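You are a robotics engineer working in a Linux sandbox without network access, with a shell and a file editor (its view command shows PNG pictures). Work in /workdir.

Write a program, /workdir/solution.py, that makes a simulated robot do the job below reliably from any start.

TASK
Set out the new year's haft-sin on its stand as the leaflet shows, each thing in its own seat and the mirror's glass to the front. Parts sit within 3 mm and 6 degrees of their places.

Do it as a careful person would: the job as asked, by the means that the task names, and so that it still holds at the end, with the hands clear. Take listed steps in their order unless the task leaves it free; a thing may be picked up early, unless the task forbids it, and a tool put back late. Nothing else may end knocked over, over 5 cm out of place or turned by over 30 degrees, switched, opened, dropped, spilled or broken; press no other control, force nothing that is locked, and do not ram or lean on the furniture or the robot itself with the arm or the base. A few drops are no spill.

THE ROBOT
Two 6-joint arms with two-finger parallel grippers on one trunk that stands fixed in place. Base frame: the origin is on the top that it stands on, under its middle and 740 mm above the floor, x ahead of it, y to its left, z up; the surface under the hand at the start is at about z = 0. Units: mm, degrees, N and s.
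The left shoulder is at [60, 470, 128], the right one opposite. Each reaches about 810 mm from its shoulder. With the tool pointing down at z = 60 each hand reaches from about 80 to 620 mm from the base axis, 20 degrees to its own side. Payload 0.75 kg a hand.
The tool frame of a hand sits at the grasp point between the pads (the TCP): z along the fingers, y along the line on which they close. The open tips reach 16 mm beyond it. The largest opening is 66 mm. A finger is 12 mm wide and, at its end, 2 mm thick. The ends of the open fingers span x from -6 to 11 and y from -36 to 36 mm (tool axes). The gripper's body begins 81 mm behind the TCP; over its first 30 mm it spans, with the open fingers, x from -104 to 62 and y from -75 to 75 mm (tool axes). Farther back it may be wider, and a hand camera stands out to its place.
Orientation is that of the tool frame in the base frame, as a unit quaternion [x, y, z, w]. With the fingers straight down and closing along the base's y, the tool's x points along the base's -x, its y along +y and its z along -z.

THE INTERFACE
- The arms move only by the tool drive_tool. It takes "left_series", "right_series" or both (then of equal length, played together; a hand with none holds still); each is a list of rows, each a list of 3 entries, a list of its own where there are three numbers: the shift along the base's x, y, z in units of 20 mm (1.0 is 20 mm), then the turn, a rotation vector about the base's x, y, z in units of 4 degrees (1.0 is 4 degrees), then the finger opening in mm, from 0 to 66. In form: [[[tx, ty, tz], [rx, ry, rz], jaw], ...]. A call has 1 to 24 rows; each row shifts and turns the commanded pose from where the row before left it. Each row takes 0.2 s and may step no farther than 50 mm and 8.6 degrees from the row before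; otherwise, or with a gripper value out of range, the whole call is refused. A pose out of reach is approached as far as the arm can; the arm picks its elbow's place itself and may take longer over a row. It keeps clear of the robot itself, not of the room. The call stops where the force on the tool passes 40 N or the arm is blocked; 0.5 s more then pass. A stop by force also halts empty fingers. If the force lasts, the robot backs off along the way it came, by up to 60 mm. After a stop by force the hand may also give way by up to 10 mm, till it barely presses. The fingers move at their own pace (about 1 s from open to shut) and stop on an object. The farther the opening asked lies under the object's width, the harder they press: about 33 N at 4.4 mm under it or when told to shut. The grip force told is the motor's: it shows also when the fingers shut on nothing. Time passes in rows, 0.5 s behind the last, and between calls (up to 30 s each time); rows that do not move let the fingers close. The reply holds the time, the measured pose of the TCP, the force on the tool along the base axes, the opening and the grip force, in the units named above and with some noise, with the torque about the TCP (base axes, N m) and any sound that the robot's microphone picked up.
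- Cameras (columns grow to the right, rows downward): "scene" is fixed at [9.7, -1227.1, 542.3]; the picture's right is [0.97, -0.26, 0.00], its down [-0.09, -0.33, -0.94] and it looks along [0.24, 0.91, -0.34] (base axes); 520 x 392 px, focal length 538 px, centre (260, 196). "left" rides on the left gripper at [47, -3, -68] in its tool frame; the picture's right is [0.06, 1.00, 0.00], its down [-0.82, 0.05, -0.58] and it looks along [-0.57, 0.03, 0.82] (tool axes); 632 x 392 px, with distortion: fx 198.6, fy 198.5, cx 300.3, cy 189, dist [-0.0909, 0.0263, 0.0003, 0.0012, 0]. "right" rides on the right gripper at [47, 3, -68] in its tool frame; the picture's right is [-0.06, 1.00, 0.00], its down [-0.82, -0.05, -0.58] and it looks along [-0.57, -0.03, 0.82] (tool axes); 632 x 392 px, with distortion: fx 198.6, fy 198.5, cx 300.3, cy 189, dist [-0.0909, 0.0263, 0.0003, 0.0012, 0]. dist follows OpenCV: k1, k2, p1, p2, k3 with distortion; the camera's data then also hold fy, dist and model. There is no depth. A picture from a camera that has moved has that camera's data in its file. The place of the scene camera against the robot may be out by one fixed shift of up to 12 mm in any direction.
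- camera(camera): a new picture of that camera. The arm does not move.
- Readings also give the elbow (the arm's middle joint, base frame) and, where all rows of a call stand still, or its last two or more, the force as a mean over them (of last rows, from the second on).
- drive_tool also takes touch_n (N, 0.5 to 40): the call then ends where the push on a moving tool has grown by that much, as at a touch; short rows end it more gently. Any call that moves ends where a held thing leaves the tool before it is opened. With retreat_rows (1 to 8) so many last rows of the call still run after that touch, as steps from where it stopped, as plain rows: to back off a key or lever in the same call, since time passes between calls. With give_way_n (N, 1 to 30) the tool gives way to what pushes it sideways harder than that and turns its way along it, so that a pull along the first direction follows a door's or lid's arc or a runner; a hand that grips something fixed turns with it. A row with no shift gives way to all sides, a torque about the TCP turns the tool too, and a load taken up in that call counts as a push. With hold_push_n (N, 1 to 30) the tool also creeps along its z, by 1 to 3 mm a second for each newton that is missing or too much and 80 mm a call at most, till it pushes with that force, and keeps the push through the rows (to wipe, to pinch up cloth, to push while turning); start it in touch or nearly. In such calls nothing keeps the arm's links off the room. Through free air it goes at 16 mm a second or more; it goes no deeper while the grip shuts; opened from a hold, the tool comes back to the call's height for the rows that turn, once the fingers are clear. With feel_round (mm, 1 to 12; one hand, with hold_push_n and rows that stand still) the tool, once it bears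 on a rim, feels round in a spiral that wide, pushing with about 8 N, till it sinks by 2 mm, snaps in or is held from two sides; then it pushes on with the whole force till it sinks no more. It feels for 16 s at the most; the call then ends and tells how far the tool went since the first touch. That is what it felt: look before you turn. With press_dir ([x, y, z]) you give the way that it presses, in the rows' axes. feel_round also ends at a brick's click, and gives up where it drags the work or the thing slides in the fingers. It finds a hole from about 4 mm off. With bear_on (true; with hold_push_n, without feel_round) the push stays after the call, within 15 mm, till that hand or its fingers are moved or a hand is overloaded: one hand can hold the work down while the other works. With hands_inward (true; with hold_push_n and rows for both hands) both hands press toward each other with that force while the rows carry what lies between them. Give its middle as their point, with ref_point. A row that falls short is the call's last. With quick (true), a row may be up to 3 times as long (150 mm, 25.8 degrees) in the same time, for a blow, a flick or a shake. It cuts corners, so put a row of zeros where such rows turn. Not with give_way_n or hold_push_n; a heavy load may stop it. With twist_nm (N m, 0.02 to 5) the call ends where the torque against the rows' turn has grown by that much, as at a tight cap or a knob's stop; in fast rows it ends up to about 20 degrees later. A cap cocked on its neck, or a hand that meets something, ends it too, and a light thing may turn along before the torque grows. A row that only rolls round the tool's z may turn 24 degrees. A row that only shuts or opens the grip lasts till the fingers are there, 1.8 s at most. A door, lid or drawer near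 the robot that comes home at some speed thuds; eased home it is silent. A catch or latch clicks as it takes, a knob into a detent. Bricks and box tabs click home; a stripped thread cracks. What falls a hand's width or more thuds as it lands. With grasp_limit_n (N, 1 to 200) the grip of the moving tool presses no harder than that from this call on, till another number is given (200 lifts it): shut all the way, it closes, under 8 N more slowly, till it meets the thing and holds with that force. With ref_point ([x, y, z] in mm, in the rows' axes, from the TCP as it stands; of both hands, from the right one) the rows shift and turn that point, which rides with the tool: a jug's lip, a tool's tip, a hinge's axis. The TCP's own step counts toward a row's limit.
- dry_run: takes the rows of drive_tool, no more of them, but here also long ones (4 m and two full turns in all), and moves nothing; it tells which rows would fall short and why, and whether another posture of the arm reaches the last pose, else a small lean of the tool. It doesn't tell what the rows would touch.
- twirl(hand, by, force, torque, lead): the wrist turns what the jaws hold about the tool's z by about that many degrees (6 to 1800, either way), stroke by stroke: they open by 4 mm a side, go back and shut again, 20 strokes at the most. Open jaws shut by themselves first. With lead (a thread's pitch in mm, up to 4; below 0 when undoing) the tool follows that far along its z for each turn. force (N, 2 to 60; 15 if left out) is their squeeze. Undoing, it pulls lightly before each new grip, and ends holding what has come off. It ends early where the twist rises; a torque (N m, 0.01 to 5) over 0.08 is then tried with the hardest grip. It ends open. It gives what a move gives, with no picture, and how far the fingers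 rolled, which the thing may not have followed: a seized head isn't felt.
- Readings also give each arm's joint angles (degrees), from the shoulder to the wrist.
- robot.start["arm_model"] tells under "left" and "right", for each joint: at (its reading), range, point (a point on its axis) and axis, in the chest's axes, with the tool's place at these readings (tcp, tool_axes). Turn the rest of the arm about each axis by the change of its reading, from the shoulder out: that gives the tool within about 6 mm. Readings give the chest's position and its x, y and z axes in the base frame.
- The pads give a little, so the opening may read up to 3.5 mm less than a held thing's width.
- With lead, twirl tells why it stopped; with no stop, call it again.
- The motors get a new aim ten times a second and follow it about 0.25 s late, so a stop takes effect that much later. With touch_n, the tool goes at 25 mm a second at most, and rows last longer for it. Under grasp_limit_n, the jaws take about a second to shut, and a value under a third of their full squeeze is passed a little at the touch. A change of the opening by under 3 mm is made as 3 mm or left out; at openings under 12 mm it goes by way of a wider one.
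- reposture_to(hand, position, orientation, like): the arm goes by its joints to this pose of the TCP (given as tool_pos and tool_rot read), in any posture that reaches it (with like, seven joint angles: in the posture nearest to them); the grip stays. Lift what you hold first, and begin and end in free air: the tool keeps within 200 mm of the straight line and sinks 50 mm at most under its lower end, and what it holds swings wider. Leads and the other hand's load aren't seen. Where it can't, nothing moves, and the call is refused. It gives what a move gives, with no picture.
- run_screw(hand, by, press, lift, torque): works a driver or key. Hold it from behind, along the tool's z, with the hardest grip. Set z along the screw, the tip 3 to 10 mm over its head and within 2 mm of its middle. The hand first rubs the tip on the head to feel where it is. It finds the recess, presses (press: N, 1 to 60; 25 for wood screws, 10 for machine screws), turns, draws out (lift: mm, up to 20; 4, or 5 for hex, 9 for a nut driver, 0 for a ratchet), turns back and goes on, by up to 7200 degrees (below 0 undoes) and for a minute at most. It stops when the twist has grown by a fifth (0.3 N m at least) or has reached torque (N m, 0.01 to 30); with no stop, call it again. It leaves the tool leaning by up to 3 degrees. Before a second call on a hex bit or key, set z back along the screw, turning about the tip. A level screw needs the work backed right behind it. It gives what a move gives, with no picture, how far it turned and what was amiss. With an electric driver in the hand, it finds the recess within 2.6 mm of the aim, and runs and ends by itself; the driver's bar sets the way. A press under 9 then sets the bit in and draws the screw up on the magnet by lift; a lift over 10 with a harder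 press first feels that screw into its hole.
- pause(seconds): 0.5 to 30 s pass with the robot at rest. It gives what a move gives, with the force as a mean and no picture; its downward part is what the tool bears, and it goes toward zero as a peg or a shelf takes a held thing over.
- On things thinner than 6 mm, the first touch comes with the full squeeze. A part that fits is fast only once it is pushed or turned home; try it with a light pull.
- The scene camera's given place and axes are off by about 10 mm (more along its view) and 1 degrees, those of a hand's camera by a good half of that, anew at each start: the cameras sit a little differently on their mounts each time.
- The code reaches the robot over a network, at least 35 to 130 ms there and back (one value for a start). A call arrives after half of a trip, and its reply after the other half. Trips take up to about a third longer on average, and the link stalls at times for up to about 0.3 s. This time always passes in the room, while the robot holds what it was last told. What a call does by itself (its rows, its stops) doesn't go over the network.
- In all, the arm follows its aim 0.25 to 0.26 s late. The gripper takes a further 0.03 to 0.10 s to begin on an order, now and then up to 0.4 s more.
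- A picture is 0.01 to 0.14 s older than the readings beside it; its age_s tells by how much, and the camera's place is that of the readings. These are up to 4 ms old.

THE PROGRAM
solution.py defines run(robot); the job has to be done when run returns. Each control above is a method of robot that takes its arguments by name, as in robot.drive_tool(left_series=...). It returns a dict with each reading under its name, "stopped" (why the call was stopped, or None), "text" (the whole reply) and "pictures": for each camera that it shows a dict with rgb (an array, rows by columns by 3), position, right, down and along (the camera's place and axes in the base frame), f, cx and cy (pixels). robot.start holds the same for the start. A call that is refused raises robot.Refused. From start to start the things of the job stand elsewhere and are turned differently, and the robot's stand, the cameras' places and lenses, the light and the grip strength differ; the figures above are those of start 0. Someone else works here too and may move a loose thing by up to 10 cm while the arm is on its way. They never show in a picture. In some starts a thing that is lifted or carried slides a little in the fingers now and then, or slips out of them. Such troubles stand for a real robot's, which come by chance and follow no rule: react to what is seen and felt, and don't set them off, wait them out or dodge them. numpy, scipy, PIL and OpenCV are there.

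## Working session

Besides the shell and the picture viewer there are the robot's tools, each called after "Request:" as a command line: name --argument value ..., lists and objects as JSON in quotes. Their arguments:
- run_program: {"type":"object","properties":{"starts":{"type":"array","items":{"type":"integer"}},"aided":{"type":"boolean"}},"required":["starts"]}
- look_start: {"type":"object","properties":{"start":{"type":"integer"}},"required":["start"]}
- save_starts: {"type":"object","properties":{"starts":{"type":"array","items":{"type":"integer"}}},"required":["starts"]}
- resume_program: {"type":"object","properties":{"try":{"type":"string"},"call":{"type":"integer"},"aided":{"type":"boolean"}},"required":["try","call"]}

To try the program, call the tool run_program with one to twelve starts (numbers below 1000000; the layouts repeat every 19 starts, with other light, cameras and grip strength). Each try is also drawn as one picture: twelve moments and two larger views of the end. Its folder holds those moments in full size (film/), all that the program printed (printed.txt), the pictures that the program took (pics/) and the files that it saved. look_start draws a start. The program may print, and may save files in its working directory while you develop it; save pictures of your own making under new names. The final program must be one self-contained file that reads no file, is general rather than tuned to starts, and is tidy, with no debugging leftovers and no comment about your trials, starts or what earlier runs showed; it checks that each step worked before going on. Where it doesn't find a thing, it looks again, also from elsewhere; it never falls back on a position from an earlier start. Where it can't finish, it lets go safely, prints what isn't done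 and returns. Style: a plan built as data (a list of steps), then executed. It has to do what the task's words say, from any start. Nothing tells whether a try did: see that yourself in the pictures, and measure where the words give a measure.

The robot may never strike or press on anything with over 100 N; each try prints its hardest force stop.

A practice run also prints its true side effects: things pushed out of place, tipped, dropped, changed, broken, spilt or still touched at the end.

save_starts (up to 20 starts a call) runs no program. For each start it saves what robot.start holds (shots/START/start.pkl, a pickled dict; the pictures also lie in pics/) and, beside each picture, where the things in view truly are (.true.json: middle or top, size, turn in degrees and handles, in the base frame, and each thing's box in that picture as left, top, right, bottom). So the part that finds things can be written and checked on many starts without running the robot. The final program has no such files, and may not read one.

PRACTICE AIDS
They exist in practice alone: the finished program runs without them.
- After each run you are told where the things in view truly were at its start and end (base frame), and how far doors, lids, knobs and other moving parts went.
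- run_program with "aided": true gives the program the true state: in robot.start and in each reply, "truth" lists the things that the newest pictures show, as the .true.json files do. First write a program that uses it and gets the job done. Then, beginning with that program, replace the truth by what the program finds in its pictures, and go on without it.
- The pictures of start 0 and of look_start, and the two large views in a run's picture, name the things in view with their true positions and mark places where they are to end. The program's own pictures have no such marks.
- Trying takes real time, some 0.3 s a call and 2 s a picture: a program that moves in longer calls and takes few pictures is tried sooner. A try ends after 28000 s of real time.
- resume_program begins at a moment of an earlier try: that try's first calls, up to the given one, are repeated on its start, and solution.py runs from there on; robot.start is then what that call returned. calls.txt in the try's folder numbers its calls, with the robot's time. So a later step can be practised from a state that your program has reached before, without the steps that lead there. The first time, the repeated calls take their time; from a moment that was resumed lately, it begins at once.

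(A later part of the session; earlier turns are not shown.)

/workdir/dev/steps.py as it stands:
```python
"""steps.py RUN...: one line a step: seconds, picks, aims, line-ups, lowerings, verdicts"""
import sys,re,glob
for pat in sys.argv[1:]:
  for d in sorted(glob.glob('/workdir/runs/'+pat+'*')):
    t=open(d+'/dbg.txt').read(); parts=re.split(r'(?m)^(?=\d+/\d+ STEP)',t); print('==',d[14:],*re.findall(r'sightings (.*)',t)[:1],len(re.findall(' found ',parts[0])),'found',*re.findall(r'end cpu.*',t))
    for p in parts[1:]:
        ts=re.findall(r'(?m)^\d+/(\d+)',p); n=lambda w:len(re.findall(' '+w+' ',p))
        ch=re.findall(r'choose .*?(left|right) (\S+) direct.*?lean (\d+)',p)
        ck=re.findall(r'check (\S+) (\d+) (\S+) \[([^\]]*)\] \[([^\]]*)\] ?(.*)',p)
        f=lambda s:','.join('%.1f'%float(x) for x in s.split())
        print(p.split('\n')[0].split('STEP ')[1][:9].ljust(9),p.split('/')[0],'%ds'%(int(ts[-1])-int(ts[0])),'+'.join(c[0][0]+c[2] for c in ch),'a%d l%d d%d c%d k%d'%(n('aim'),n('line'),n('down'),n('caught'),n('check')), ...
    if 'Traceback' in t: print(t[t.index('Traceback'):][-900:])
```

View /workdir/runs/043_start110/film.png

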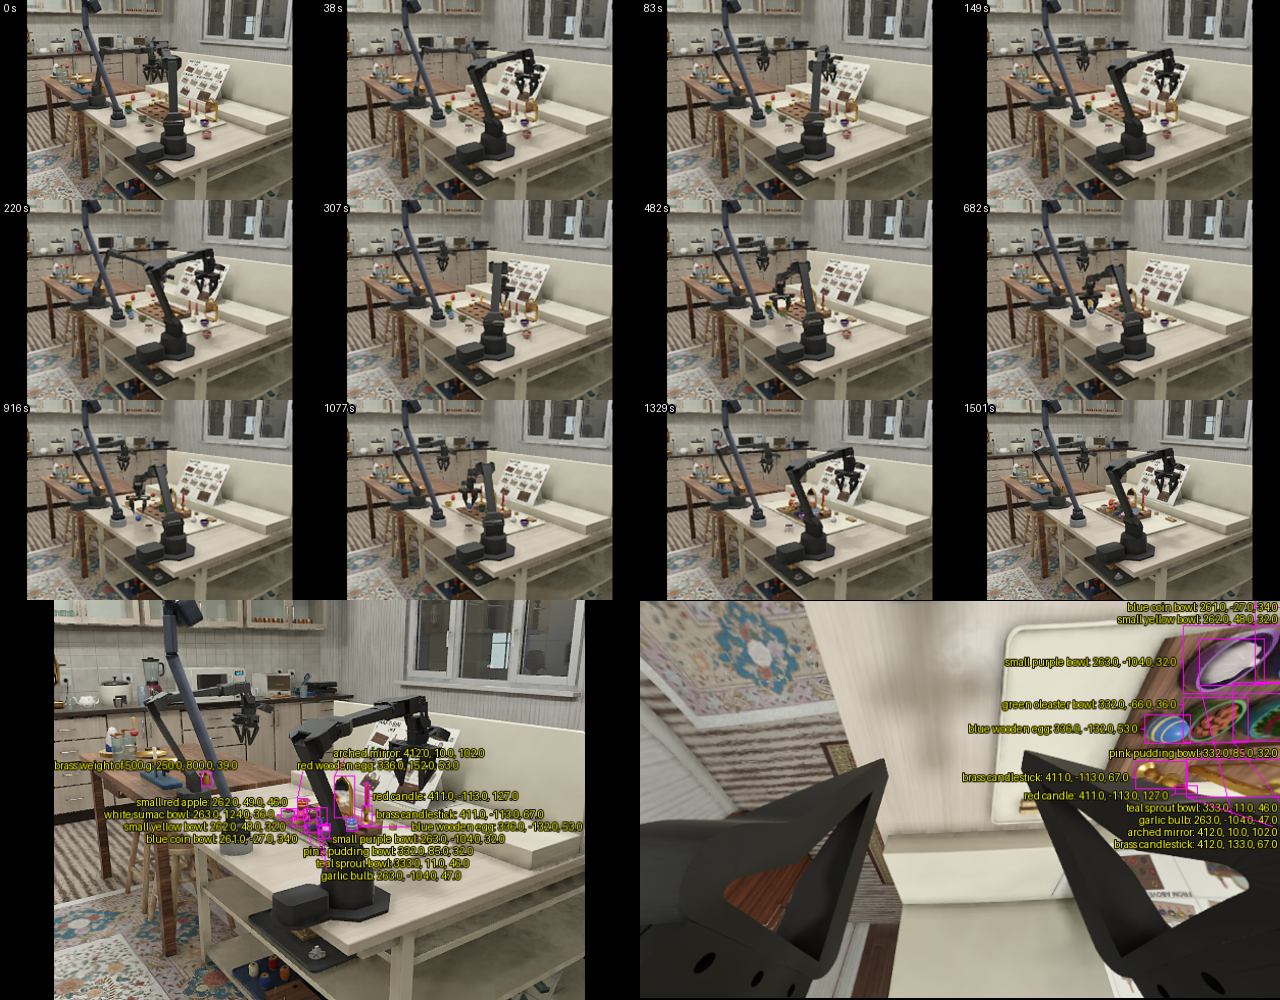

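```bash
cd /workdir; python dev/steps.py 043 | grep '==\|TROUBLE\|STRUCK' | cut -c1-260; python dev/ends.py 043 | grep -A1 'apple\|garlic\|candle\|egg'; awk '/STEP blue egg/{f=1} /STEP red egg/{f=0} f' runs/043_start110/dbg.txt | grep -v ' line \| route\|glide\|drift' | cut -c1-170;  awk '/STEP apple/{f=1} /STEP review/{f=0} f' runs/043_start106/dbg.txt | grep -v ' line \| route\|glide\|drift' | cut -c1-170
```

```text
== 043_start106 [(13, 6), (13, 6)] 16 found end cpu 98.12
coin bowl 397 95s l15+l15 a3 l9 d1 c0 k1 0.98 233/234 [-0.8,1.0,0.0,1.2,1.4,0.6] T 262,-27,15 t0 TROUBLE left arm: the coin bowl has slipped out
apple Tru 528 98s l0+l0+l15 a4 l7 d2 c0 k4 0.82 63/65 [-1.9,-0.3,0.1,0.0,-0.5,0.2] T 260,48,27 t0 TROUBLE the apple doesn't sit right TROUBLE left arm: stopped in row 2 (left hand): the held thing left 
== 043_start107 [(13, 6), (13, 6)] 16 found end cpu 98.30
pudding b 319 81s r15+r15 a2 l3 d1 c0 k1 0.98 247/247 [-0.1,0.6,0.5,-0.2,-0.1,-0.4] T 332,86,15 t0 TROUBLE the pudding bowl isn't where it was
== 043_start108 [(13, 6), (12, 6)] 16 found end cpu 91.21
coin bowl 452 55s l10+l10 a2 l5 d1 c0 k1 0.98 210/211 [-0.7,-0.0,0.3,-0.1,-0.2,-0.0] T 262,-28,15 t0 TROUBLE the coin bowl isn't where it was
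== 043_start109 [(14, 6), (13, 6)] 16 found end cpu 116.53
left cand 99 46s l5+l5 a3 l10 d1 c0 k1 0.85 85/88 [-0.7,0.5,0.8,-0.4,0.5,-0.1] T 411,133,33 t0 TROUBLE the candlestick isn't where it was
blue egg  325 237s l0+r10+l60+r5 a7 l14 d3 c0 k1 0.90 87/90 [0.3,-0.2,1.3,-0.1,0.4,-0.2] T 336,-132,28 t1 TROUBLE right arm: the blue egg has slipped out
== 043_start110 [(13, 6), (13, 6)] 16 found end cpu 258.59
pudding b 335 108s r15+r15+r15 a2 l3 d1 c0 k1 0.99 230/229 [-0.4,-0.7,0.6,-0.1,-0.0,-0.5] T 332,85,15 t0 TROUBLE the pudding bowl isn't where it was TROUBLE right arm: the pudding bowl has slipped out
blue egg  375 468s r5+r120+l110+l60+r90+r60+r90+r60+r5 a11 l17 d5 c0 k1 0.84 74/79 [0.0,0.2,1.8,-1.2,1.2,-0.4] T 336,-132,28 t2 TROUBLE right arm: the blue egg has slipped out TROUBLE right arm: the blue egg has slipped out TROUBLE the left hand has no room fo
== 043_start111 [(13, 6), (13, 6)] 16 found end cpu 96.98
left cand 78 117s l20+l20 a3 l12 d1 c0 k1 0.91 93/95 [1.6,-1.7,0.3,-0.6,-0.3,0.2] T 413,131,33 t0 TROUBLE left arm: the candlestick has slipped out neighbour candlestick [532.98  65.82   6.49] T 529,68,6 t0
small red apple        6 mean [-0.27  0.    0.  ] sd [1.07 0.82 0.  ] max 2.1 0.0
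     -2,0,t0 1,-1,t0 -0,-1,t0 -1,1,t0 -0,1,t0 1,0,t0
garlic bulb            6 mean [0.07 0.   0.17] sd [0.69 1.   0.37] max 2.0 1.0
     1,1,t0 -0,-2,t0 -1,0,t0 -0,1,t1 1,0,t0 -0,0,t0
red wooden egg         6 mean [0.   0.   0.83] sd [0.   0.   0.69] max 0.0 2.0
     0,0,t1 0,0,t2 0,0,t0 0,0,t1 0,0,t1 0,0,t0
blue wooden egg        6 mean [0.17 0.   1.17] sd [0.37 0.   0.69] max 1.0 2.0
     0,0,t1 0,0,t1 1,0,t2 0,0,t1 0,0,t2 0,0,t0
--
brass candlestick      12 mean [ 0.07 -0.25  0.  ] sd [0.69 0.72 0.  ] max 1.4 0.0
red candle             12 mean [ 0.07 -0.25  0.  ] sd [0.69 0.72 0.  ] max 1.4 0.0
78/120 STEP blue egg False
78/120 choose blue egg left 10.63 direct False lean 15.00 [114.  46.   0.] [0. 0. 1.]
80/151   stance [1.21] [ 38.58  40.3   66.74 -12.55  66.82  64.53]
83/157   watch blue egg 0.96 134 0.91 [-0.94  0.54 -0.72  0.02 -0.19  0.51] [513.69 154.32   4.88] T 512,156,6 t0
83/157   stance [1.34] [ 38.62  40.21  67.06 -12.64  66.73  65.15]
87/161   watch blue egg 0.94 145 0.90 [-0.46  0.16  0.86 -0.    0.02 -0.25] [513.23 154.48   5.73] T 512,156,6 t0
89/165   shut 36.00 19.20
91/168   load 0.85 159 136/137 [-0.05  0.38 -2.25  0.32 -0.08 -0.07] [ 4.53  0.38 10.15] T 513,156,45 t1
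91/168   stance [0.17] [ 82.56  15.01 111.62   0.11  38.9    2.73]
94/179   load 0.84 160 137/138 [-0.01 -0.03  0.21  0.05  0.25 -0.  ] [ 4.52  0.35 10.36] T 115,47,23 t1
94/179   aim [-0.74 -6.59] up 24.37 tilt 0.17 drop 0.00
96/181   load 0.83 156 133/135 [ 0.05  0.06 -0.3  -0.07 -0.26  0.  ] [ 4.57  0.41 10.06] T 114,44,8 t2
96/181   aim [-0.34  0.16] up 9.01 tilt 1.59 drop 0.00
98/183   load 0.81 153 131/135 [ 0.01 -0.01  0.02 -0.01  0.13  0.01] [ 4.58  0.4  10.07] T 115,45,0 t1
98/183   down 0.73 seen [1.23 1.54 0.71] tilt 0.72
101/188 STEP left candlestick True
101/188 choose candlestick left 0.36 direct True lean 10.00 [412.58 130.27  33.  ] [0. 0. 1.]
101/188   stance [0.05] [ 26.03  30.59  74.58   3.64  65.58 -11.94]
104/195   watch candlestick 0.83 129 0.66 [ 0.1   0.19 -1.12  0.08 -0.17  0.84] [527.1  226.61   6.81] T 526,229,6 t0
104/195   stance [0.05] [ 26.06  30.64  74.72   3.48  65.36 -11.02]
106/197   watch candlestick 0.82 143 0.61 [0.34 0.18 0.04 0.05 0.09 1.16] [527.35 226.84   6.85] T 526,229,6 t0
108/201   shut 20.20 22.90
110/204   load 0.88 141 124/124 [-0.33  0.15  0.07  0.13  0.01 -0.03] [3.05 0.15 9.69] T 526,229,41 t0
110/204   stance [0.] [43.24 21.92 84.32  1.34 64.34  0.31]
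112/208   load 0.86 139 117/118 [ 0.19 -0.05 -0.18  0.02  0.09  0.02] [3.24 0.1  9.51] T 411,133,64 t0
112/208   aim [ 3.26 -3.64] up 25.61 tilt 0.19 drop 0.00
119/216   load 0.90 145 119/119 [ 0.11  0.01 -0.15 -0.12 -0.06  0.01] [3.35 0.11 9.36] T 412,132,48 t1
119/216   aim [ 0.13 -0.58] up 9.38 tilt 0.84 drop 0.00
122/220   load 0.92 87 71/72 [-0.05  0.01  0.11  0.11 -0.03 -0.02] [3.3  0.12 9.47] T 412,133,33 t0
122/220   down 0.69 seen [-0.41  0.55  0.67] tilt 0.58
126/225   check 0.84 92 84/83 [ 0.38  0.24  0.14 -0.12 -0.03 -0.02] [ 0.36  0.08  0.37 -0.66 -0.18  0.02] T 412,133,33 t0
126/225 STEP right candlestick True
126/225 choose candlestick left 8.47 direct False lean 10.00 [ 92. -86.   0.] [0. 0. 1.]
126/225   stance [0.14] [ 13.63  25.31  83.56   7.87  63.44 -36.87]
128/230   watch candlestick 0.85 135 0.59 [-0.39  0.44 -0.27  0.13  0.12  0.4 ] [533.14 328.78   6.82] T 532,331,6 t0
128/230   stance [0.14] [ 13.61  25.22  83.77   7.81  63.28 -36.47]
130/232   watch candlestick 0.84 144 0.58 [ 0.37 -0.01  0.01  0.04 -0.    0.82] [533.51 328.82   6.83] T 532,331,6 t0
132/235   shut 20.30 23.20
134/238   load 0.86 136 121/122 [-0.95  0.1  -0.06 -0.18 -0.01  0.04] [ 3.35  0.1  11.33] T 533,331,43 t1
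134/238   stance [0.84] [86.26 37.12 64.94  0.96 68.47  4.61]
138/253   load 0.88 141 122/122 [-0.07  0.09  0.11  0.13 -0.02 -0.02] [ 3.29  0.19 11.44] T 92,-86,25 t0
138/253   aim [ 0.37 -4.19] up 24.30 tilt 0.32 drop 0.00
140/255   load 0.88 140 122/124 [ 0.1  -0.02 -0.23  0.01  0.06 -0.01] [ 3.39  0.17 11.21] T 93,-86,8 t1
140/255   aim [-0.7  -0.58] up 8.06 tilt 0.55 drop 0.00
142/257   load 0.89 124 106/106 [ 0.05 -0.06 -0.19 -0.06  0.01  0.  ] [ 3.44  0.11 11.02] T 93,-85,0 t0
142/257   down -0.45 seen [ 0.37  1.27 -0.27] tilt 0.48
145/262 choose candlestick right 0.13 direct True lean 5.00 [ 411.37 -113.92   33.  ] [0. 0. 1.]
147/270   stance [0.01] [ 84.48   8.48 109.87   2.84  55.83   4.41]
150/276   watch candlestick 0.87 139 0.74 [0.55 0.89 1.85 0.04 0.02 0.07] [ 92.53 -85.06   1.85] T 93,-85,0 t0
150/276   stance [0.01] [ 84.41   8.47 109.49   2.86  56.23   4.25]
152/278   watch candlestick 0.87 155 0.68 [-0.09 -0.59  0.54  0.05 -0.   -0.3 ] [ 92.45 -85.6    2.39] T 93,-85,0 t0
154/282   shut 19.90 22.90
156/285   load 0.76 125 113/112 [-0.6   0.28  0.28  0.   -0.5   0.  ] [ 3.21  0.28 11.21] T 94,-86,36 t0
156/285   stance [0.06] [44.43 27.29 74.37  2.93 73.1   4.51]
159/292   load 0.81 134 113/112 [-0.01 -0.01  0.08  0.02  0.63 -0.02] [ 3.21  0.27 11.29] T 411,-114,63 t1
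159/292   aim [3.94 4.45] up 24.55 tilt 0.99 drop 0.00
167/301   load 0.83 137 114/115 [ 0.04 -0.01 -0.04  0.03 -0.01  0.  ] [ 3.25  0.26 11.26] T 414,-111,45 t1
167/301   aim [-1.5  -0.59] up 6.83 tilt 0.98 drop 0.00
169/303   load 0.83 139 115/113 [-0.01 -0.02 -0.   -0.    0.04  0.01] [ 3.24  0.25 11.25] T 412,-111,45 t1
169/303   aim [-0.2  -0.33] up 6.66 tilt 0.67 drop 0.00
172/307   load 0.88 91 71/71 [-0.05  0.06  0.02 -0.09 -0.04  0.01] [ 3.19  0.31 11.27] T 411,-112,33 t0
172/307   down 0.44 seen [-0.22 -0.89  0.56] tilt 0.72
176/311   check 0.90 103 86/86 [-0.78 -0.49  0.31 -0.13  0.11 -0.01] [-1.11 -0.82  0.97 -0.34  0.31  0.23] T 411,-113,33 t0
176/311 STEP left candle True
176/311 choose candle left 9.57 direct True lean 40.00 [412.96 130.55  84.64] [0. 0. 1.]
177/317   stance [3.8] [49.83 50.39 46.96 -1.28 43.32  3.23]
180/324   watch candle 0.82 75 0.67 [-0.31 -0.25  1.39 -0.1  -0.28  0.04] [509.96 -67.4    6.49] T 510,-65,6 t0
180/324   stance [3.82] [49.88 50.34 46.8  -1.35 43.54  3.34]
182/326   watch candle 0.78 74 0.56 [-0.39  0.39  0.7   0.01 -0.    0.04] [509.58 -67.     7.19] T 510,-65,6 t0
184/330   shut 11.40 17.70
186/333   load 1.00 78 73/73 [-0.43  0.06 -0.22  0.16 -0.22 -0.14] [ 2.84  0.06 10.87] T 512,-67,47 t0
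186/333   stance [0.82] [ 51.24   6.01 104.69 -30.79  39.3   50.42]
188/338   load 1.00 78 74/74 [-0.01  0.   -0.   -0.   -0.07 -0.  ] [ 2.83  0.06 10.87] T 411,132,119 t1
188/338   base 0.80 88 [ 0.29  0.33 -0.05 -0.01 -0.01  0.01]
188/338   aim [1.99 0.02] up 22.71 tilt 0.29 drop 0.00
194/344   load 0.99 77 72/72 [ 0.16 -0.05 -0.16 -0.05  0.19  0.05] [ 2.99  0.01 10.71] T 412,133,105 t1
194/344   base 0.80 73 [ 0.28  0.37  0.01  0.01  0.01 -0.01]
194/344   aim [ 0.88 -0.61] up 8.53 tilt 0.82 drop 0.00
200/350   load 0.97 78 73/73 [ 0.04  0.04  0.01  0.05  0.01 -0.04] [ 3.03  0.05 10.72] T 412,132,106 t1
200/350   base 0.86 79 [ 0.41  0.27 -0.03  0.    0.   -0.  ]
200/350   aim [0.79 0.04] up 9.48 tilt 0.94 drop 0.00
203/355   load 0.96 52 48/50 [ 0.17 -0.   -0.2   0.04  0.18 -0.03] [ 3.2   0.04 10.52] T 413,132,84 t2
203/355   base 0.88 61 [ 0.18  0.11  0.05  0.   -0.    0.  ]
203/355   down 0.58 seen [-0.53  1.29  0.55] tilt 1.91
207/360   check 0.95 61 59/62 [-0.4   0.9  -0.21 -0.08  0.05  0.28] [-1.5   1.25 -0.32  0.52  1.95  0.03] T 412,133,84 t0
207/360 STEP right candle True
207/360 choose candle right 1.06 direct True lean 15.00 [ 410.62 -114.37   84.81] [0. 0. 1.]
208/365   stance [0.36] [35.87 33.52 69.5   1.53 61.24  6.08]
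211/372   watch candle 0.81 43 0.79 [-2.48  0.69  0.56 -0.09  0.04  0.08] [ 509.09 -136.77    4.34] T 510,-135,6 t0
211/372   stance [0.31] [36.1  33.16 70.03  1.49 61.08  6.25]
213/373   watch candle 0.84 51 0.77 [ 0.4  -0.12  0.21  0.09  0.03 -0.15] [ 509.45 -136.79    4.55] T 510,-135,6 t0
215/378   shut 11.40 17.60
217/380   load 0.98 54 42/42 [-0.74  0.25 -0.75 -0.6   0.27  0.16] [ 4.27  0.25 10.55] T 511,-135,42 t1
217/380   stance [0.01] [45.29 17.55 80.07  0.7  66.24  6.66]
219/385   load 0.91 50 39/38 [ 0.23  0.02 -0.25  0.16 -0.13 -0.04] [ 4.5   0.27 10.3 ] T 410,-113,125 t0
219/385   base 0.71 51 [-0.02 -0.03  0.03  0.    0.01 -0.02]
219/385   aim [2.27 1.13] up 27.62 tilt 0.39 drop 0.00
223/389   load 0.98 54 43/44 [ 0.03 -0.01 -0.05  0.    0.09 -0.  ] [ 4.53  0.26 10.25] T 411,-113,104 t1
223/389   base 0.84 61 [-0.23 -0.23  0.03  0.   -0.   -0.02]
223/389   aim [ 0.   -0.41] up 7.53 tilt 0.81 drop 0.00
226/394   load 0.97 37 28/32 [-0.11 -0.02  0.14  0.02 -0.08 -0.01] [ 4.42  0.23 10.38] T 413,-111,84 t1
226/394   base 0.67 41 [0.35 0.21 0.04 0.01 0.   0.02]
226/394   down 0.23 seen [0.49 0.29 0.15] tilt 1.00
230/398   check 1.00 39 35/38 [-0.32 -0.1  -0.07  0.06  0.15  0.05] [-1.01 -0.71 -0.84 -1.44  1.87  0.05] T 411,-113,84 t0
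230/398 STEP mirror True
230/398 choose mirror right 6.62 direct True lean 30.00 [411.98   8.17  28.  ] [0. 0. 1.]
232/404   watch mirror 0.95 199 0.10 [-0.05  1.45 -1.26 -0.14 -0.2   0.76] [ 503.29 -276.8     5.22] T 505,-275,6 t0
232/404   stance [1.19] [ 10.48  19.38  81.95  33.96  73.66 -86.69]
235/412   watch mirror 0.91 89 203.03 [ 1.15 -0.   -0.    0.09  0.1  -0.03] [ 504.2  -276.57    5.22] T 505,-275,6 t0
235/412   stance [1.19] [ 10.45  19.59  81.63  33.94  73.76 -86.62]
237/413   watch mirror 0.87 97 234.34 [-0.14 -0.   -0.   -0.   -0.02  0.27] [ 504.1  -276.58    5.22] T 505,-275,6 t0
239/417   shut 11.40 29.50
241/419   stance [2.64] [ 45.87  32.45  56.34  24.64  68.84 -47.4 ]
245/430   load 0.93 224 185/186 [ 0.93  0.36 -0.71  0.1   0.06 -0.09] [ 4.65  0.36 11.21] T 410,10,63 t0
245/430   aim [3.14 3.26] up 24.75 tilt 0.64 drop 0.00
254/439   load 0.95 219 177/177 [ 0.7  -0.07 -0.    0.14 -0.32  0.07] [ 5.35  0.29 11.21] T 413,10,45 t1
254/439   aim [-1.97 -0.25] up 7.37 tilt 1.55 drop 0.00
263/449   load 0.93 217 177/179 [-0.69  0.06  0.08 -0.15  0.42 -0.11] [ 4.66  0.35 11.29] T 414,11,47 t1
263/449   aim [-1.95 -0.5 ] up 9.57 tilt 0.82 drop 0.00
269/456   load 0.91 207 167/168 [ 0.58 -0.21  0.06 -0.   -0.41  0.17] [ 5.24  0.14 11.36] T 413,10,27 t1
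269/456   down 0.57 seen [-0.33 -0.75  0.24] tilt 0.78
274/461   check 0.92 207 161/162 [ 0.83 -0.57 -0.4   0.01 -0.2  -0.79] [ 1.47 -0.8  -0.48  0.03 -0.73 -1.04] T 412,10,27 t0
274/461 STEP oleaster bowl True
274/461 choose oleaster bowl right 0.62 direct True lean 5.00 [331.6  -67.43  15.2 ] [0. 0. 1.]
275/467   stance [0.01] [77.14 27.94 86.73  3.2  69.48 -2.35]
278/474   watch oleaster bowl 0.94 261 0.86 [-0.38  0.29  0.94  0.31  0.66  0.8 ] [152.34 -32.73   1.22] T 153,-32,0 t0
278/474   stance [0.01] [77.23 27.9  86.61  3.14 69.65 -3.03]
280/476   watch oleaster bowl 0.93 293 0.86 [-0.06 -0.09  0.36 -0.    0.03  0.37] [152.27 -32.82   1.58] T 153,-32,0 t0
282/479   shut 55.60 28.90
284/482   load 0.87 263 187/186 [ 0.12  0.17 -0.11 -0.04 -0.32 -0.02] [ 2.98  0.17 10.38] T 153,-33,36 t0
284/482   stance [0.52] [ 57.68  30.64  79.36  -2.47  70.13 -78.75]
287/489   load 0.96 290 192/193 [ 0.11  0.01 -0.18  0.    0.08 -0.  ] [ 3.09  0.17 10.2 ] T 332,-66,47 t0
287/489   aim [2.5  4.28] up 26.22 tilt 0.42 drop 0.00
293/496   load 0.97 294 196/198 [ 0.07 -0.   -0.08  0.04  0.24  0.  ] [ 3.16  0.17 10.12] T 333,-64,29 t1
293/496   aim [ 0.14 -0.68] up 9.07 tilt 1.16 drop 0.00
301/504   load 0.97 292 193/193 [-0.01 -0.01  0.    0.07 -0.02  0.  ] [ 3.15  0.16 10.13] T 334,-64,30 t1
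301/504   aim [-0.91 -1.28] up 9.69 tilt 1.60 drop 0.00
307/512   load 0.97 293 196/197 [-0.01  0.01 -0.02 -0.01 -0.12  0.03] [ 3.14  0.17 10.1 ] T 332,-67,15 t1
307/512   down 0.65 seen [-0.78  0.08  0.64] tilt 0.59
311/517   check 0.97 265 205/205 [-0.18  0.21  0.47 -0.11 -0.12 -0.11] [-0.1   0.16  0.59 -0.27 -0.44 -0.31] T 332,-66,15 t0
311/517 STEP sprout bowl True
311/517 choose sprout bowl left 2.11 direct True lean 20.00 [331.98   8.57  15.2 ] [0. 0. 1.]
313/526   stance [0.87] [ 81.24  -1.05 133.26 -24.39  39.11  71.24]
315/531   watch sprout bowl 0.84 182 0.63 [-0.12  0.07 -1.02  0.09 -0.32  0.16] [159.12 162.52  -0.64] T 159,163,0 t0
315/531   stance [0.88] [ 81.28  -0.88 133.32 -24.55  38.98  71.63]
317/533   watch sprout bowl 0.83 194 0.59 [ 0.39  0.03 -0.03  0.07  0.04  1.2 ] [159.49 162.59  -0.67] T 159,163,0 t0
319/537   shut 55.90 28.80
321/539   load 0.72 155 115/120 [-0.06  0.11 -1.06 -0.14 -0.36  0.04] [ 3.22  0.11 11.11] T 160,163,37 t0
321/539   stance [0.04] [59.79 28.07 86.24 -2.25 46.89  9.72]
324/546   load 0.67 146 101/105 [ 0.38 -0.05 -0.07  0.1   0.69 -0.04] [ 3.6   0.06 11.04] T 333,10,47 t0
324/546   aim [ 2.28 -4.91] up 25.66 tilt 0.96 drop 0.00
328/551   load 0.71 158 96/102 [ 0.02 -0.01  0.18  0.05  0.23  0.03] [ 3.63  0.05 11.22] T 333,9,30 t2
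328/551   aim [ 0.32 -0.27] up 9.38 tilt 1.04 drop 0.00
331/555   load 0.78 166 96/97 [ 0.06 -0.03  0.31  0.03  0.37 -0.07] [ 3.69  0.02 11.53] T 333,11,15 t1
331/555   down 0.26 seen [-0.42  1.34  0.03] tilt 1.09
335/560   check 0.83 184 148/149 [ 0.9   0.92  0.27 -0.04  0.26  0.59] [ 0.84  0.97  0.48 -0.16  0.41  0.64] T 333,11,15 t0
< truncated lines 184-201 >
...332.36  84.57  15.2 ] [0. 0. 1.]
353/602   stance [0.6] [ -2.17  -6.05 137.97 -14.74  38.79  61.91]
355/615   watch pudding bowl 0.98 286 0.75 [-0.12  0.7   0.21 -0.11  0.05  1.68] [ 344.14 -512.47   -0.49] T 347,-512,0 t0
355/615   stance [0.59] [ -2.23  -6.3  138.2  -14.39  38.41  59.95]
357/617   watch pudding bowl 0.99 310 0.74 [0.02 0.02 0.18 0.04 0.05 0.68] [ 344.14 -512.44   -0.31] T 347,-512,0 t0
359/620   shut 54.70 28.40
361/622   load 0.94 255 185/186 [ 0.27  0.18 -0.45  0.16  0.5  -0.07] [ 3.45  0.18 10.57] T 344,-513,37 t0
361/622   stance [6.18] [63.38 48.38 48.21  1.53 67.01  6.63]
365/656   load 0.95 259 157/158 [ 0.96  0.02  1.34  0.21 -0.56 -0.02] [ 4.41  0.2  11.91] T 334,85,43 t1
365/656   aim [-0.4   4.75] up 23.33 tilt 0.73 drop 0.00
368/659   load 0.95 259 162/162 [-0.06  0.01  0.08 -0.   -0.13  0.01] [ 4.35  0.21 11.99] T 332,87,28 t1
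368/659   aim [ 0.3  -0.15] up 8.22 tilt 0.82 drop 0.00
371/663   load 0.98 270 186/184 [ 0.11  0.01 -0.29  0.06  0.08  0.01] [ 4.47  0.22 11.7 ] T 332,85,15 t0
371/663   down 0.78 seen [-0.99  1.07  0.87] tilt 0.43
375/668   check 0.99 289 230/229 [-0.34 -0.67  0.47 -0.04 -0.08  0.22] [-0.38 -0.74  0.56 -0.15 -0.04 -0.46] T 332,85,15 t0
375/668 STEP blue egg True
375/668 choose blue egg right 1.60 direct True lean 5.00 [ 335.17 -133.45   29.  ] [0. 0. 1.]
375/668   stance [0.03] [83.21 34.93 75.84  2.98 63.42  3.23]
377/673   watch blue egg 0.90 116 0.94 [-0.05 -0.25  0.2  -0.    0.01  0.21] [113.95  45.75   0.2 ] T 114,45,0 t0
377/673   stance [0.04] [83.49 34.94 75.78  2.02 63.61 13.68]
379/675   watch blue egg 0.90 137 0.93 [ 0.06 -0.22  0.55  0.05 -0.01 -0.07] [114.01  45.54   0.75] T 114,45,0 t0
381/679   shut 36.00 19.70
383/682   load 0.90 155 137/138 [ 0.1   0.22 -1.82  0.03 -0.75 -0.02] [2.98 0.22 9.24] T 114,45,37 t0
383/682   stance [2.49] [ 49.36  18.54  98.04   4.15  58.57 -10.48]
384/685 TROUBLE right arm: the blue egg has slipped out
394/710   hunt blue egg 159 0.91 173 66.69 [76.81 -7.6  16.8 ] [-0.95  0.06 -0.3 ] T 77,-7,-16 t107
394/710   hunt blue egg 15 0.38 45 -22.94 [ 28.61 -79.28  21.77] [-0.02  0.65 -0.76] T 77,-7,-16 t107
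394/710   hunt blue egg 158 0.92 174 66.28 [76.73 -7.58 16.69] [-0.95  0.06 -0.29] T 77,-7,-16 t107
394/710 choose blue egg right 35.88 direct False lean 120.00 [119.04 -14.96  19.56] [ 0.71  0.71 -0.03]
396/746   stance [2.12] [79.84 23.19 98.51 20.92 50.75 68.96]
399/754   hunt blue egg 185 0.91 148 150.92 [76.05 -7.56 18.79] [-0.96  0.05 -0.29] T 77,-7,-16 t107
399/754   watch blue egg 0.92 151 151.54 [-0.    0.06 -0.23  0.08 -0.01  0.15] [99.01 -8.64 25.43] T 77,-7,-16 t107
399/754   stance [1.75] [79.47 23.12 98.46 22.19 51.12 67.12]
401/761   watch blue egg 0.85 158 183.88 [ 0.14  0.35 -0.09 -0.17  0.1   0.49] [99.17 -8.11 25.31] T 77,-7,-16 t107
403/765   shut 35.40 20.30
404/767 TROUBLE right arm: the blue egg has slipped out
411/782   hunt blue egg 143 0.86 131 85.14 [73.78 14.7  18.08] [-0.98 -0.09 -0.16] T 74,15,-11 t99
411/782   hunt blue egg 129 0.85 121 83.88 [74.4  12.97 20.66] [-0.98 -0.06 -0.19] T 74,15,-11 t99
411/782   hunt blue egg 129 0.85 121 83.88 [74.4  12.97 20.66] [-0.98 -0.06 -0.19] T 74,15,-11 t99
411/782 choose blue egg left 33.34 direct False lean 110.00 [119.04 -14.96  19.56] [ 0.71  0.71 -0.03]
413/819   stance [3.2] [ 80.74  17.96 109.11  23.07  37.57  64.8 ]
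416/826   hunt blue egg 159 0.95 144 102.47 [73.56 15.18 16.92] [-0.99 -0.08 -0.13] T 74,15,-11 t99
416/826   watch blue egg 0.97 145 105.20 [ 0.18  0.03 -0.06 -0.24 -0.89 -0.11] [97.42 17.2  20.24] T 74,15,-11 t99
416/826   stance [2.83] [ 80.77  21.76 101.53  18.6   49.1   71.93]
420/836   watch blue egg 0.96 165 149.66 [-0.25  0.04 -0.18 -0.13 -0.21  0.07] [97.16 17.27 20.13] T 74,15,-11 t99
423/841   shut 36.30 19.60
425/844   load 0.72 136 112/111 [ 1.16  0.34 -0.68  0.05 -0.04 -0.08] [ 4.99  0.34 11.38] T 73,18,25 t99
425/844   stance [2.] [ 84.67  44.65  61.71  -6.68  92.28 -51.48]
428/858   load 0.68 130 106/107 [-0.51 -0.34  1.17 -0.03 -0.32  0.04] [ 4.48 -0.   12.55] T 136,1,19 t93
428/858   aim [ 0.6 -3.4] up 23.08 tilt 0.55 drop 0.00
430/860   load 0.72 137 108/108 [ 0.1   0.03 -0.08 -0.01  0.16 -0.01] [ 4.57  0.03 12.46] T 137,1,4 t93
430/860   aim [-0.84 -0.47] up 8.58 tilt 0.35 drop 0.00
432/862   load 0.72 129 101/101 [ 0.1  -0.05 -0.18  0.   -0.02  0.01] [ 4.67 -0.02 12.28] T 137,1,-5 t93
432/862   down -0.98 seen [ 1.11 -1.72  0.41] tilt 91.94
435/867 choose blue egg left 16.60 direct False lean 60.00 [114. -20.   0.] [0. 0. 1.]
435/867   stance [1.52] [ 67.75  23.85 103.64  43.63  46.36  83.55]
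439/880   hunt blue egg 151 0.96 137 96.03 [141.34  -0.52  17.03] [ 0.69  0.71 -0.16] T 141,0,-11 t99
439/880   watch blue egg 0.98 138 94.43 [ 0.06  0.06 -0.27  0.08 -0.41 -0.08] [124.9  -17.47  20.5 ] T 141,0,-11 t99
439/880   stance [inf] [ 64.58  25.21 105.32  54.9   47.1   72.51]
439/880 TROUBLE the left hand has no room for the blue egg
439/880 choose blue egg right 29.22 direct False lean 90.00 [119.04 -14.96  19.56] [ 0.71  0.71 -0.03]
441/896   stance [0.13] [77.45 35.63 75.66  7.44 75.95 30.39]
444/904   hunt blue egg 171 0.93 137 128.79 [141.23   0.15  17.04] [ 0.68  0.71 -0.16] T 141,0,-11 t99
444/904   hunt blue egg 170 0.91 134 126.77 [141.44   0.29  16.55] [ 0.69  0.71 -0.15] T 141,0,-11 t99
444/904   watch blue egg 0.91 136 127.11 [ 0.22  0.13 -0.55  0.14 -0.46 -0.3 ] [124.93 -16.73  20.2 ] T 141,0,-11 t99
444/904   stance [0.13] [77.4  35.65 75.67  7.58 75.74 30.39]
446/916   watch blue egg 0.87 151 176.62 [-0.24  0.02  0.24  0.04 -0.26  0.87] [124.89 -16.91  20.37] T 141,0,-11 t99
448/920   shut 36.40 19.80
450/923   load 0.74 140 114/116 [ 0.65  0.13 -1.5  -0.01 -0.56  0.04] [3.48 0.13 9.2 ] T 141,-1,26 t99
450/923   stance [0.11] [79.21 31.74 82.32  5.12 67.33 33.58]
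452/925   load 0.76 142 114/118 [-0.23  0.07  0.23  0.03 -0.3   0.1 ] [3.25 0.2  9.43] T 136,2,15 t93
452/925   aim [1.   4.51] up 23.62 tilt 0.24 drop 0.00
454/926   load 0.72 137 114/117 [-0.26  0.03  0.29 -0.01  0.01  0.01] [2.99 0.23 9.72] T 136,3,2 t92
454/926   aim [0.79 0.28] up 9.27 tilt 1.01 drop 0.00
456/929   load 0.73 125 99/104 [ 0.68 -0.06 -0.76 -0.03  0.18 -0.08] [3.67 0.17 8.96] T 135,2,-9 t93
456/929   down -0.33 seen [-0.51  1.06 -0.52] tilt 91.90
459/934 choose blue egg right 18.41 direct False lean 60.00 [114.  24.   0.] [0. 0. 1.]
459/934   stance [3.35] [70.45 49.21 56.79 25.51 98.43 21.51]
461/940   hunt blue egg 162 0.96 147 115.79 [136.04   3.93  18.8 ] [ 0.71  0.69 -0.15] T 136,4,-11 t99
461/940   watch blue egg 0.95 146 114.39 [-0.02  0.03 -0.12  0.02 -0.01  0.06] [119.08 -12.67  22.21] T 136,4,-11 t99
461/940   stance [12.] [ 69.55  55.21  47.84  28.84 106.86  24.09]
463/947   watch blue egg 0.95 169 143.13 [ 0.14  0.34 -0.21 -0.56 -0.65  0.2 ] [119.24 -12.35  21.97] T 136,4,-11 t99
465/951   shut 36.00 19.60
466/953 TROUBLE right arm: the blue egg has slipped out
476/976   hunt blue egg 196 0.94 198 99.50 [131.98   2.2   16.75] [ 0.69  0.71 -0.15] T 132,2,-11 t99
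476/976   hunt blue egg 192 0.93 191 100.63 [132.09   2.37  16.69] [ 0.69  0.71 -0.14] T 132,2,-11 t99
476/976   hunt blue egg 192 0.93 191 100.63 [132.09   2.37  16.69] [ 0.69  0.71 -0.14] T 132,2,-11 t99
476/976 choose blue egg right 29.23 direct False lean 90.00 [119.04 -14.96  19.56] [ 0.71  0.71 -0.03]
478/1013   stance [0.14] [78.66 35.62 75.66  7.38 75.66 31.82]
481/1021   hunt blue egg 174 0.91 136 130.93 [132.34   2.46  16.75] [ 0.69  0.71 -0.15] T 132,2,-11 t99
481/1021   hunt blue egg 174 0.91 136 130.93 [132.34   2.46  16.75] [ 0.69  0.71 -0.15] T 132,2,-11 t99
481/1021   watch blue egg 0.92 136 129.93 [ 0.    0.01 -0.06 -0.05  0.09 -0.  ] [115.78 -14.49  20.43] T 132,2,-11 t99
481/1021   stance [0.15] [78.52 35.89 75.21  7.62 76.12 31.56]
483/1034   watch blue egg 0.84 145 169.78 [-0.21  0.22  0.24 -0.19 -0.12  0.28] [115.64 -14.33  20.68] T 132,2,-11 t99
485/1038   shut 36.40 19.60
487/1040   load 0.74 138 114/115 [ 0.41  0.11 -1.31 -0.02 -0.79  0.06] [4.17 0.11 8.65] T 131,2,24 t99
487/1040   stance [0.11] [79.06 32.07 81.87  5.37 67.71 33.53]
489/1042   load 0.76 139 117/121 [-0.24  0.07  0.22 -0.01 -0.2  -0.  ] [3.94 0.18 8.88] T 136,2,15 t92
489/1042   aim [1.2  4.95] up 24.15 tilt 0.14 drop 0.00
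491/1044   load 0.67 125 110/118 [-0.27  0.02  0.38  0.01  0.25 -0.03] [3.67 0.2  9.26] T 136,4,1 t92
491/1044   aim [-0.16 -0.64] up 8.80 tilt 0.68 drop 0.00
493/1046   load 0.72 125 102/105 [ 0.93 -0.1  -1.1   0.01 -0.02  0.07] [4.61 0.1  8.16] T 135,2,-9 t93
493/1046   down -0.12 seen [-0.99  0.36 -1.24] tilt 92.49
496/1051 choose blue egg right 18.34 direct False lean 60.00 [114.  24.   0.] [0. 0. 1.]
496/1051   stance [3.28] [70.56 49.33 56.52 25.25 98.66 21.81]
498/1057   hunt blue egg 158 0.95 145 107.90 [135.94   3.33  18.87] [ 0.7   0.7  -0.16] T 136,3,-11 t99
498/1057   watch blue egg 0.96 146 106.01 [ 0.14  0.08  0.11  0.36 -0.48 -0.23] [119.28 -13.36  22.51] T 136,3,-11 t99
498/1057   stance [10.95] [ 69.86  55.47  47.12  28.07 107.54  24.35]
500/1064   watch blue egg 0.92 168 152.10 [ 0.18 -0.13 -0.05 -0.75 -0.72  0.31] [119.51 -13.53  22.47] T 136,3,-11 t99
502/1068   shut 36.10 19.30
504/1071   load 0.65 134 102/107 [ 0.57  0.2  -0.68  0.05 -0.18 -0.08] [ 4.46  0.2  11.59] T 136,4,26 t99
504/1071   stance [6.07] [  63.17   29.67  109.67   88.32   52.64 -132.49]
508/1084   load 0.70 145 101/101 [-0.33 -0.01  0.19 -0.08  0.06  0.11] [ 4.13  0.19 11.78] T 114,27,22 t1
508/1084   aim [2.52 4.76] up 24.57 tilt 0.64 drop 0.00
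510/1086   load 0.71 144 95/97 [-0.59  0.    0.96 -0.03  0.09  0.07] [ 3.54  0.2  12.75] T 114,27,7 t1
510/1086   aim [ 1.47 -0.56] up 9.56 tilt 1.03 drop 0.00
513/1090   load 0.65 124 88/88 [ 0.31 -0.04 -0.33  0.    0.13 -0.01] [ 3.85  0.16 12.42] T 116,29,0 t1
513/1090   down 2.51 seen [ 2.29 -3.04  2.41] tilt 0.13
516/1095 choose blue egg right 1.62 direct True lean 5.00 [ 335.17 -133.45   29.  ] [0. 0. 1.]
516/1095   stance [0.06] [83.56 31.09 82.64  0.89 60.94 25.99]
519/1102   watch blue egg 0.87 117 0.93 [ 1.99  5.15  0.1   0.03 -0.    0.05] [115.99  29.16   0.1 ] T 116,29,0 t0
519/1102   stance [0.05] [83.1  31.89 81.21  1.87 61.24 15.04]
521/1104   watch blue egg 0.88 140 0.93 [-0.2  -0.38  0.59 -0.   -0.01 -0.27] [115.79  28.78   0.69] T 116,29,0 t0
523/1108   shut 36.10 19.70
525/1110   load 0.89 152 135/136 [ 1.48  0.32 -2.17  0.22 -0.55 -0.02] [2.19 0.32 6.18] T 114,27,36 t1
525/1110   stance [3.14] [ 49.27  18.81  98.07   4.32  58.58 -11.08]
528/1118   load 0.84 145 125/127 [ 0.04  0.06  0.03 -0.12  0.2  -0.01] [2.24 0.38 6.21] T 334,-131,63 t1
528/1118   aim [6.28 3.41] up 34.59 tilt 0.17 drop 0.93
534/1125   load 0.81 140 120/121 [ 0.15 -0.02 -0.57  0.03 -0.29  0.03] [2.39 0.36 5.64] T 337,-131,37 t1
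534/1125   aim [-0.72 -0.38] up 9.03 tilt 1.70 drop 1.46
537/1127   load 0.75 131 121/121 [-0.4   0.02  1.42  0.01  0.61 -0.05] [1.99 0.38 7.05] T 336,-131,37 t1
537/1127   aim [0.21 0.14] up 9.01 tilt 0.92 drop 0.14
540/1131   load 0.77 133 120/121 [ 0.37 -0.04 -1.35  0.02 -0.59  0.03] [2.36 0.35 5.7 ] T 336,-132,29 t1
540/1131   down 0.47 seen [0.03 0.05 1.62] tilt 0.42
544/1136   check 0.84 105 74/79 [ 0.36  0.8   0.37 -0.28  0.19  0.31] [ 0.04  0.25  1.81 -1.21  1.2  -0.36] T 336,-132,28 t2
528/980 STEP apple True
528/980 choose apple left 0.58 direct True lean 0.00 [263.13  43.19  26.71] [0. 0. 1.]
529/985   stance [0.56] [ 11.03  25.01  92.15  -6.5   62.36 -80.68]
532/992   watch apple 0.94 101 0.92 [ 0.04  1.17  0.81  0.4   0.28 -0.4 ] [507.04 404.91   4.51] T 504,410,0 t0
532/992   stance [0.53] [ 10.86  25.03  91.95  -6.5   62.54 -71.25]
534/994   watch apple 0.92 109 0.91 [ 0.17  0.1   0.11 -0.05  0.   -0.42] [507.2  404.99   4.62] T 504,410,0 t0
536/998   shut 40.20 15.60
538/1001   load 0.89 108 79/79 [-0.38  0.38  0.33 -0.04 -0.06 -0.01] [ 3.9   0.38 10.58] T 503,411,38 t0
538/1001   stance [0.02] [66.85 28.56 81.47 -6.06 69.91 -4.61]
542/1014   load 0.78 95 70/74 [ 0.1   0.04 -0.24  0.01  0.15 -0.01] [ 4.    0.42 10.34] T 264,50,74 t0
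542/1014   base 0.84 122 [-0.12 -1.12 -0.02 -0.03 -0.01  0.05]
542/1014   aim [ 1.5  -7.96] up 46.14 tilt 0.34 drop 1.58
547/1021   load 0.90 110 72/71 [ 0.05 -0.06 -0.11  0.05  0.11  0.01] [ 4.05  0.36 10.22] T 263,47,37 t1
547/1021   base 0.91 179 [-0.16 -0.42  0.15  0.05  0.03  0.11]
547/1021   aim [0.22 0.58] up 9.21 tilt 0.93 drop 1.69
549/1023   load 0.89 108 69/69 [ 0.02 -0.    0.01 -0.03 -0.04  0.  ] [ 4.07  0.36 10.24] T 262,48,27 t0
549/1023   base 0.89 168 [-0.16 -0.4   0.16  0.09  0.03  0.02]
549/1023   down -0.87 seen [-0.07 -0.26 -0.84] tilt 0.37
553/1028   check 0.88 92 61/63 [ 0.35 -2.67  0.61  0.38  0.03 -0.01] [ 0.26 -2.47  1.03  1.68  0.11  0.  ] T 263,46,27 t0
555/1031   check 0.45 83 62/79 [ 0.49 -1.62  0.15  0.03 -0.01  0.01] [ 0.25 -2.59  1.31 -3.87 -0.02 -0.06] T 263,46,27 t0
557/1034   check 0.54 130 99/116 [ 0.39 -1.56  0.56 -0.25  0.06  0.11] [ 0.39 -2.83 -0.12 -1.21 -0.34  0.17] T 263,46,27 t0
557/1034 TROUBLE the apple doesn't sit right
557/1034 choose apple left 0.29 direct True lean 0.00 [263.13  43.19  26.71] [0. 0. 1.]
557/1034   stance [0.02] [67.09 28.75 81.1  -6.5  69.66 -4.76]
559/1038   watch apple 0.88 93 0.92 [ 0.37  0.86  0.69  1.29  0.34 -0.25] [263.85  41.38  27.28] T 263,46,27 t0
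559/1038   stance [0.02] [66.92 28.59 81.24 -6.5  69.69  4.83]
561/1040   watch apple 0.93 111 0.90 [ 0.1   0.31  0.28  0.02  0.   -0.26] [263.95  41.7   27.56] T 263,46,27 t0
563/1044 TROUBLE left arm: stopped in row 2 (left hand): the held thing left the tool; the commanded pose is now the measured one
565/1048 choose apple left 1.16 direct True lean 15.00 [263.13  43.19  26.71] [0. 0. 1.]
565/1048   stance [0.01] [66.27 19.26 97.6  -4.38 47.76 -7.27]
568/1051   watch apple 0.80 92 0.89 [ 1.43  0.54 -0.5  -0.09 -0.01  0.98] [265.38  42.2   27.06] T 265,48,26 t1
568/1051   stance [0.01] [66.18 19.27 97.59 -4.68 47.74 -6.21]
571/1054   watch apple 0.80 102 0.81 [ 0.32  0.06 -0.04 -0.   -0.06  0.51] [265.73  42.25  27.03] T 265,48,26 t1
573/1063   shut 42.90 19.40
575/1065   load 0.59 71 39/67 [-0.06  1.02  1.84  3.5  -1.64 -0.29] [ 3.84  1.02 14.05] T 266,48,61 t4
575/1065   stance [0.08] [ 66.93  19.34  97.14  -5.74  49.21 -16.66]
577/1068   load 0.88 107 70/70 [ 0.04  0.15 -0.08 -0.1   0.13  0.04] [ 3.87  1.17 13.96] T 261,49,74 t1
577/1068   base 0.95 175 [-0.55 -0.69  0.1   0.05  0.01 -0.  ]
577/1068   aim [ 3.46 -7.57] up 48.06 tilt 0.06 drop 0.00
579/1070   load 0.84 103 62/62 [ 0.14 -0.18 -0.28  0.34  0.07 -0.12] [ 4.01  0.99 13.69] T 262,47,35 t1
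579/1070   base 0.93 192 [-0.63 -0.16  0.34  0.13  0.03  0.01]
579/1070   aim [ 0.63 -0.11] up 9.16 tilt 0.97 drop 0.00
581/1073   load 0.84 81 53/54 [-0.14  0.09  0.18 -0.17 -0.22  0.04] [ 3.88  1.08 13.87] T 261,48,26 t1
581/1073   base 0.90 154 [-0.55 -0.37  0.16  0.13  0.02  0.06]
581/1073   down 0.61 seen [-0.83 -0.    0.43] tilt 0.49
585/1078   check 0.82 89 63/65 [-1.95 -0.31  0.1   0.11 -0.15  0.09] [-1.93 -0.35  0.14  0.   -0.48  0.21] T 260,48,27 t0
```

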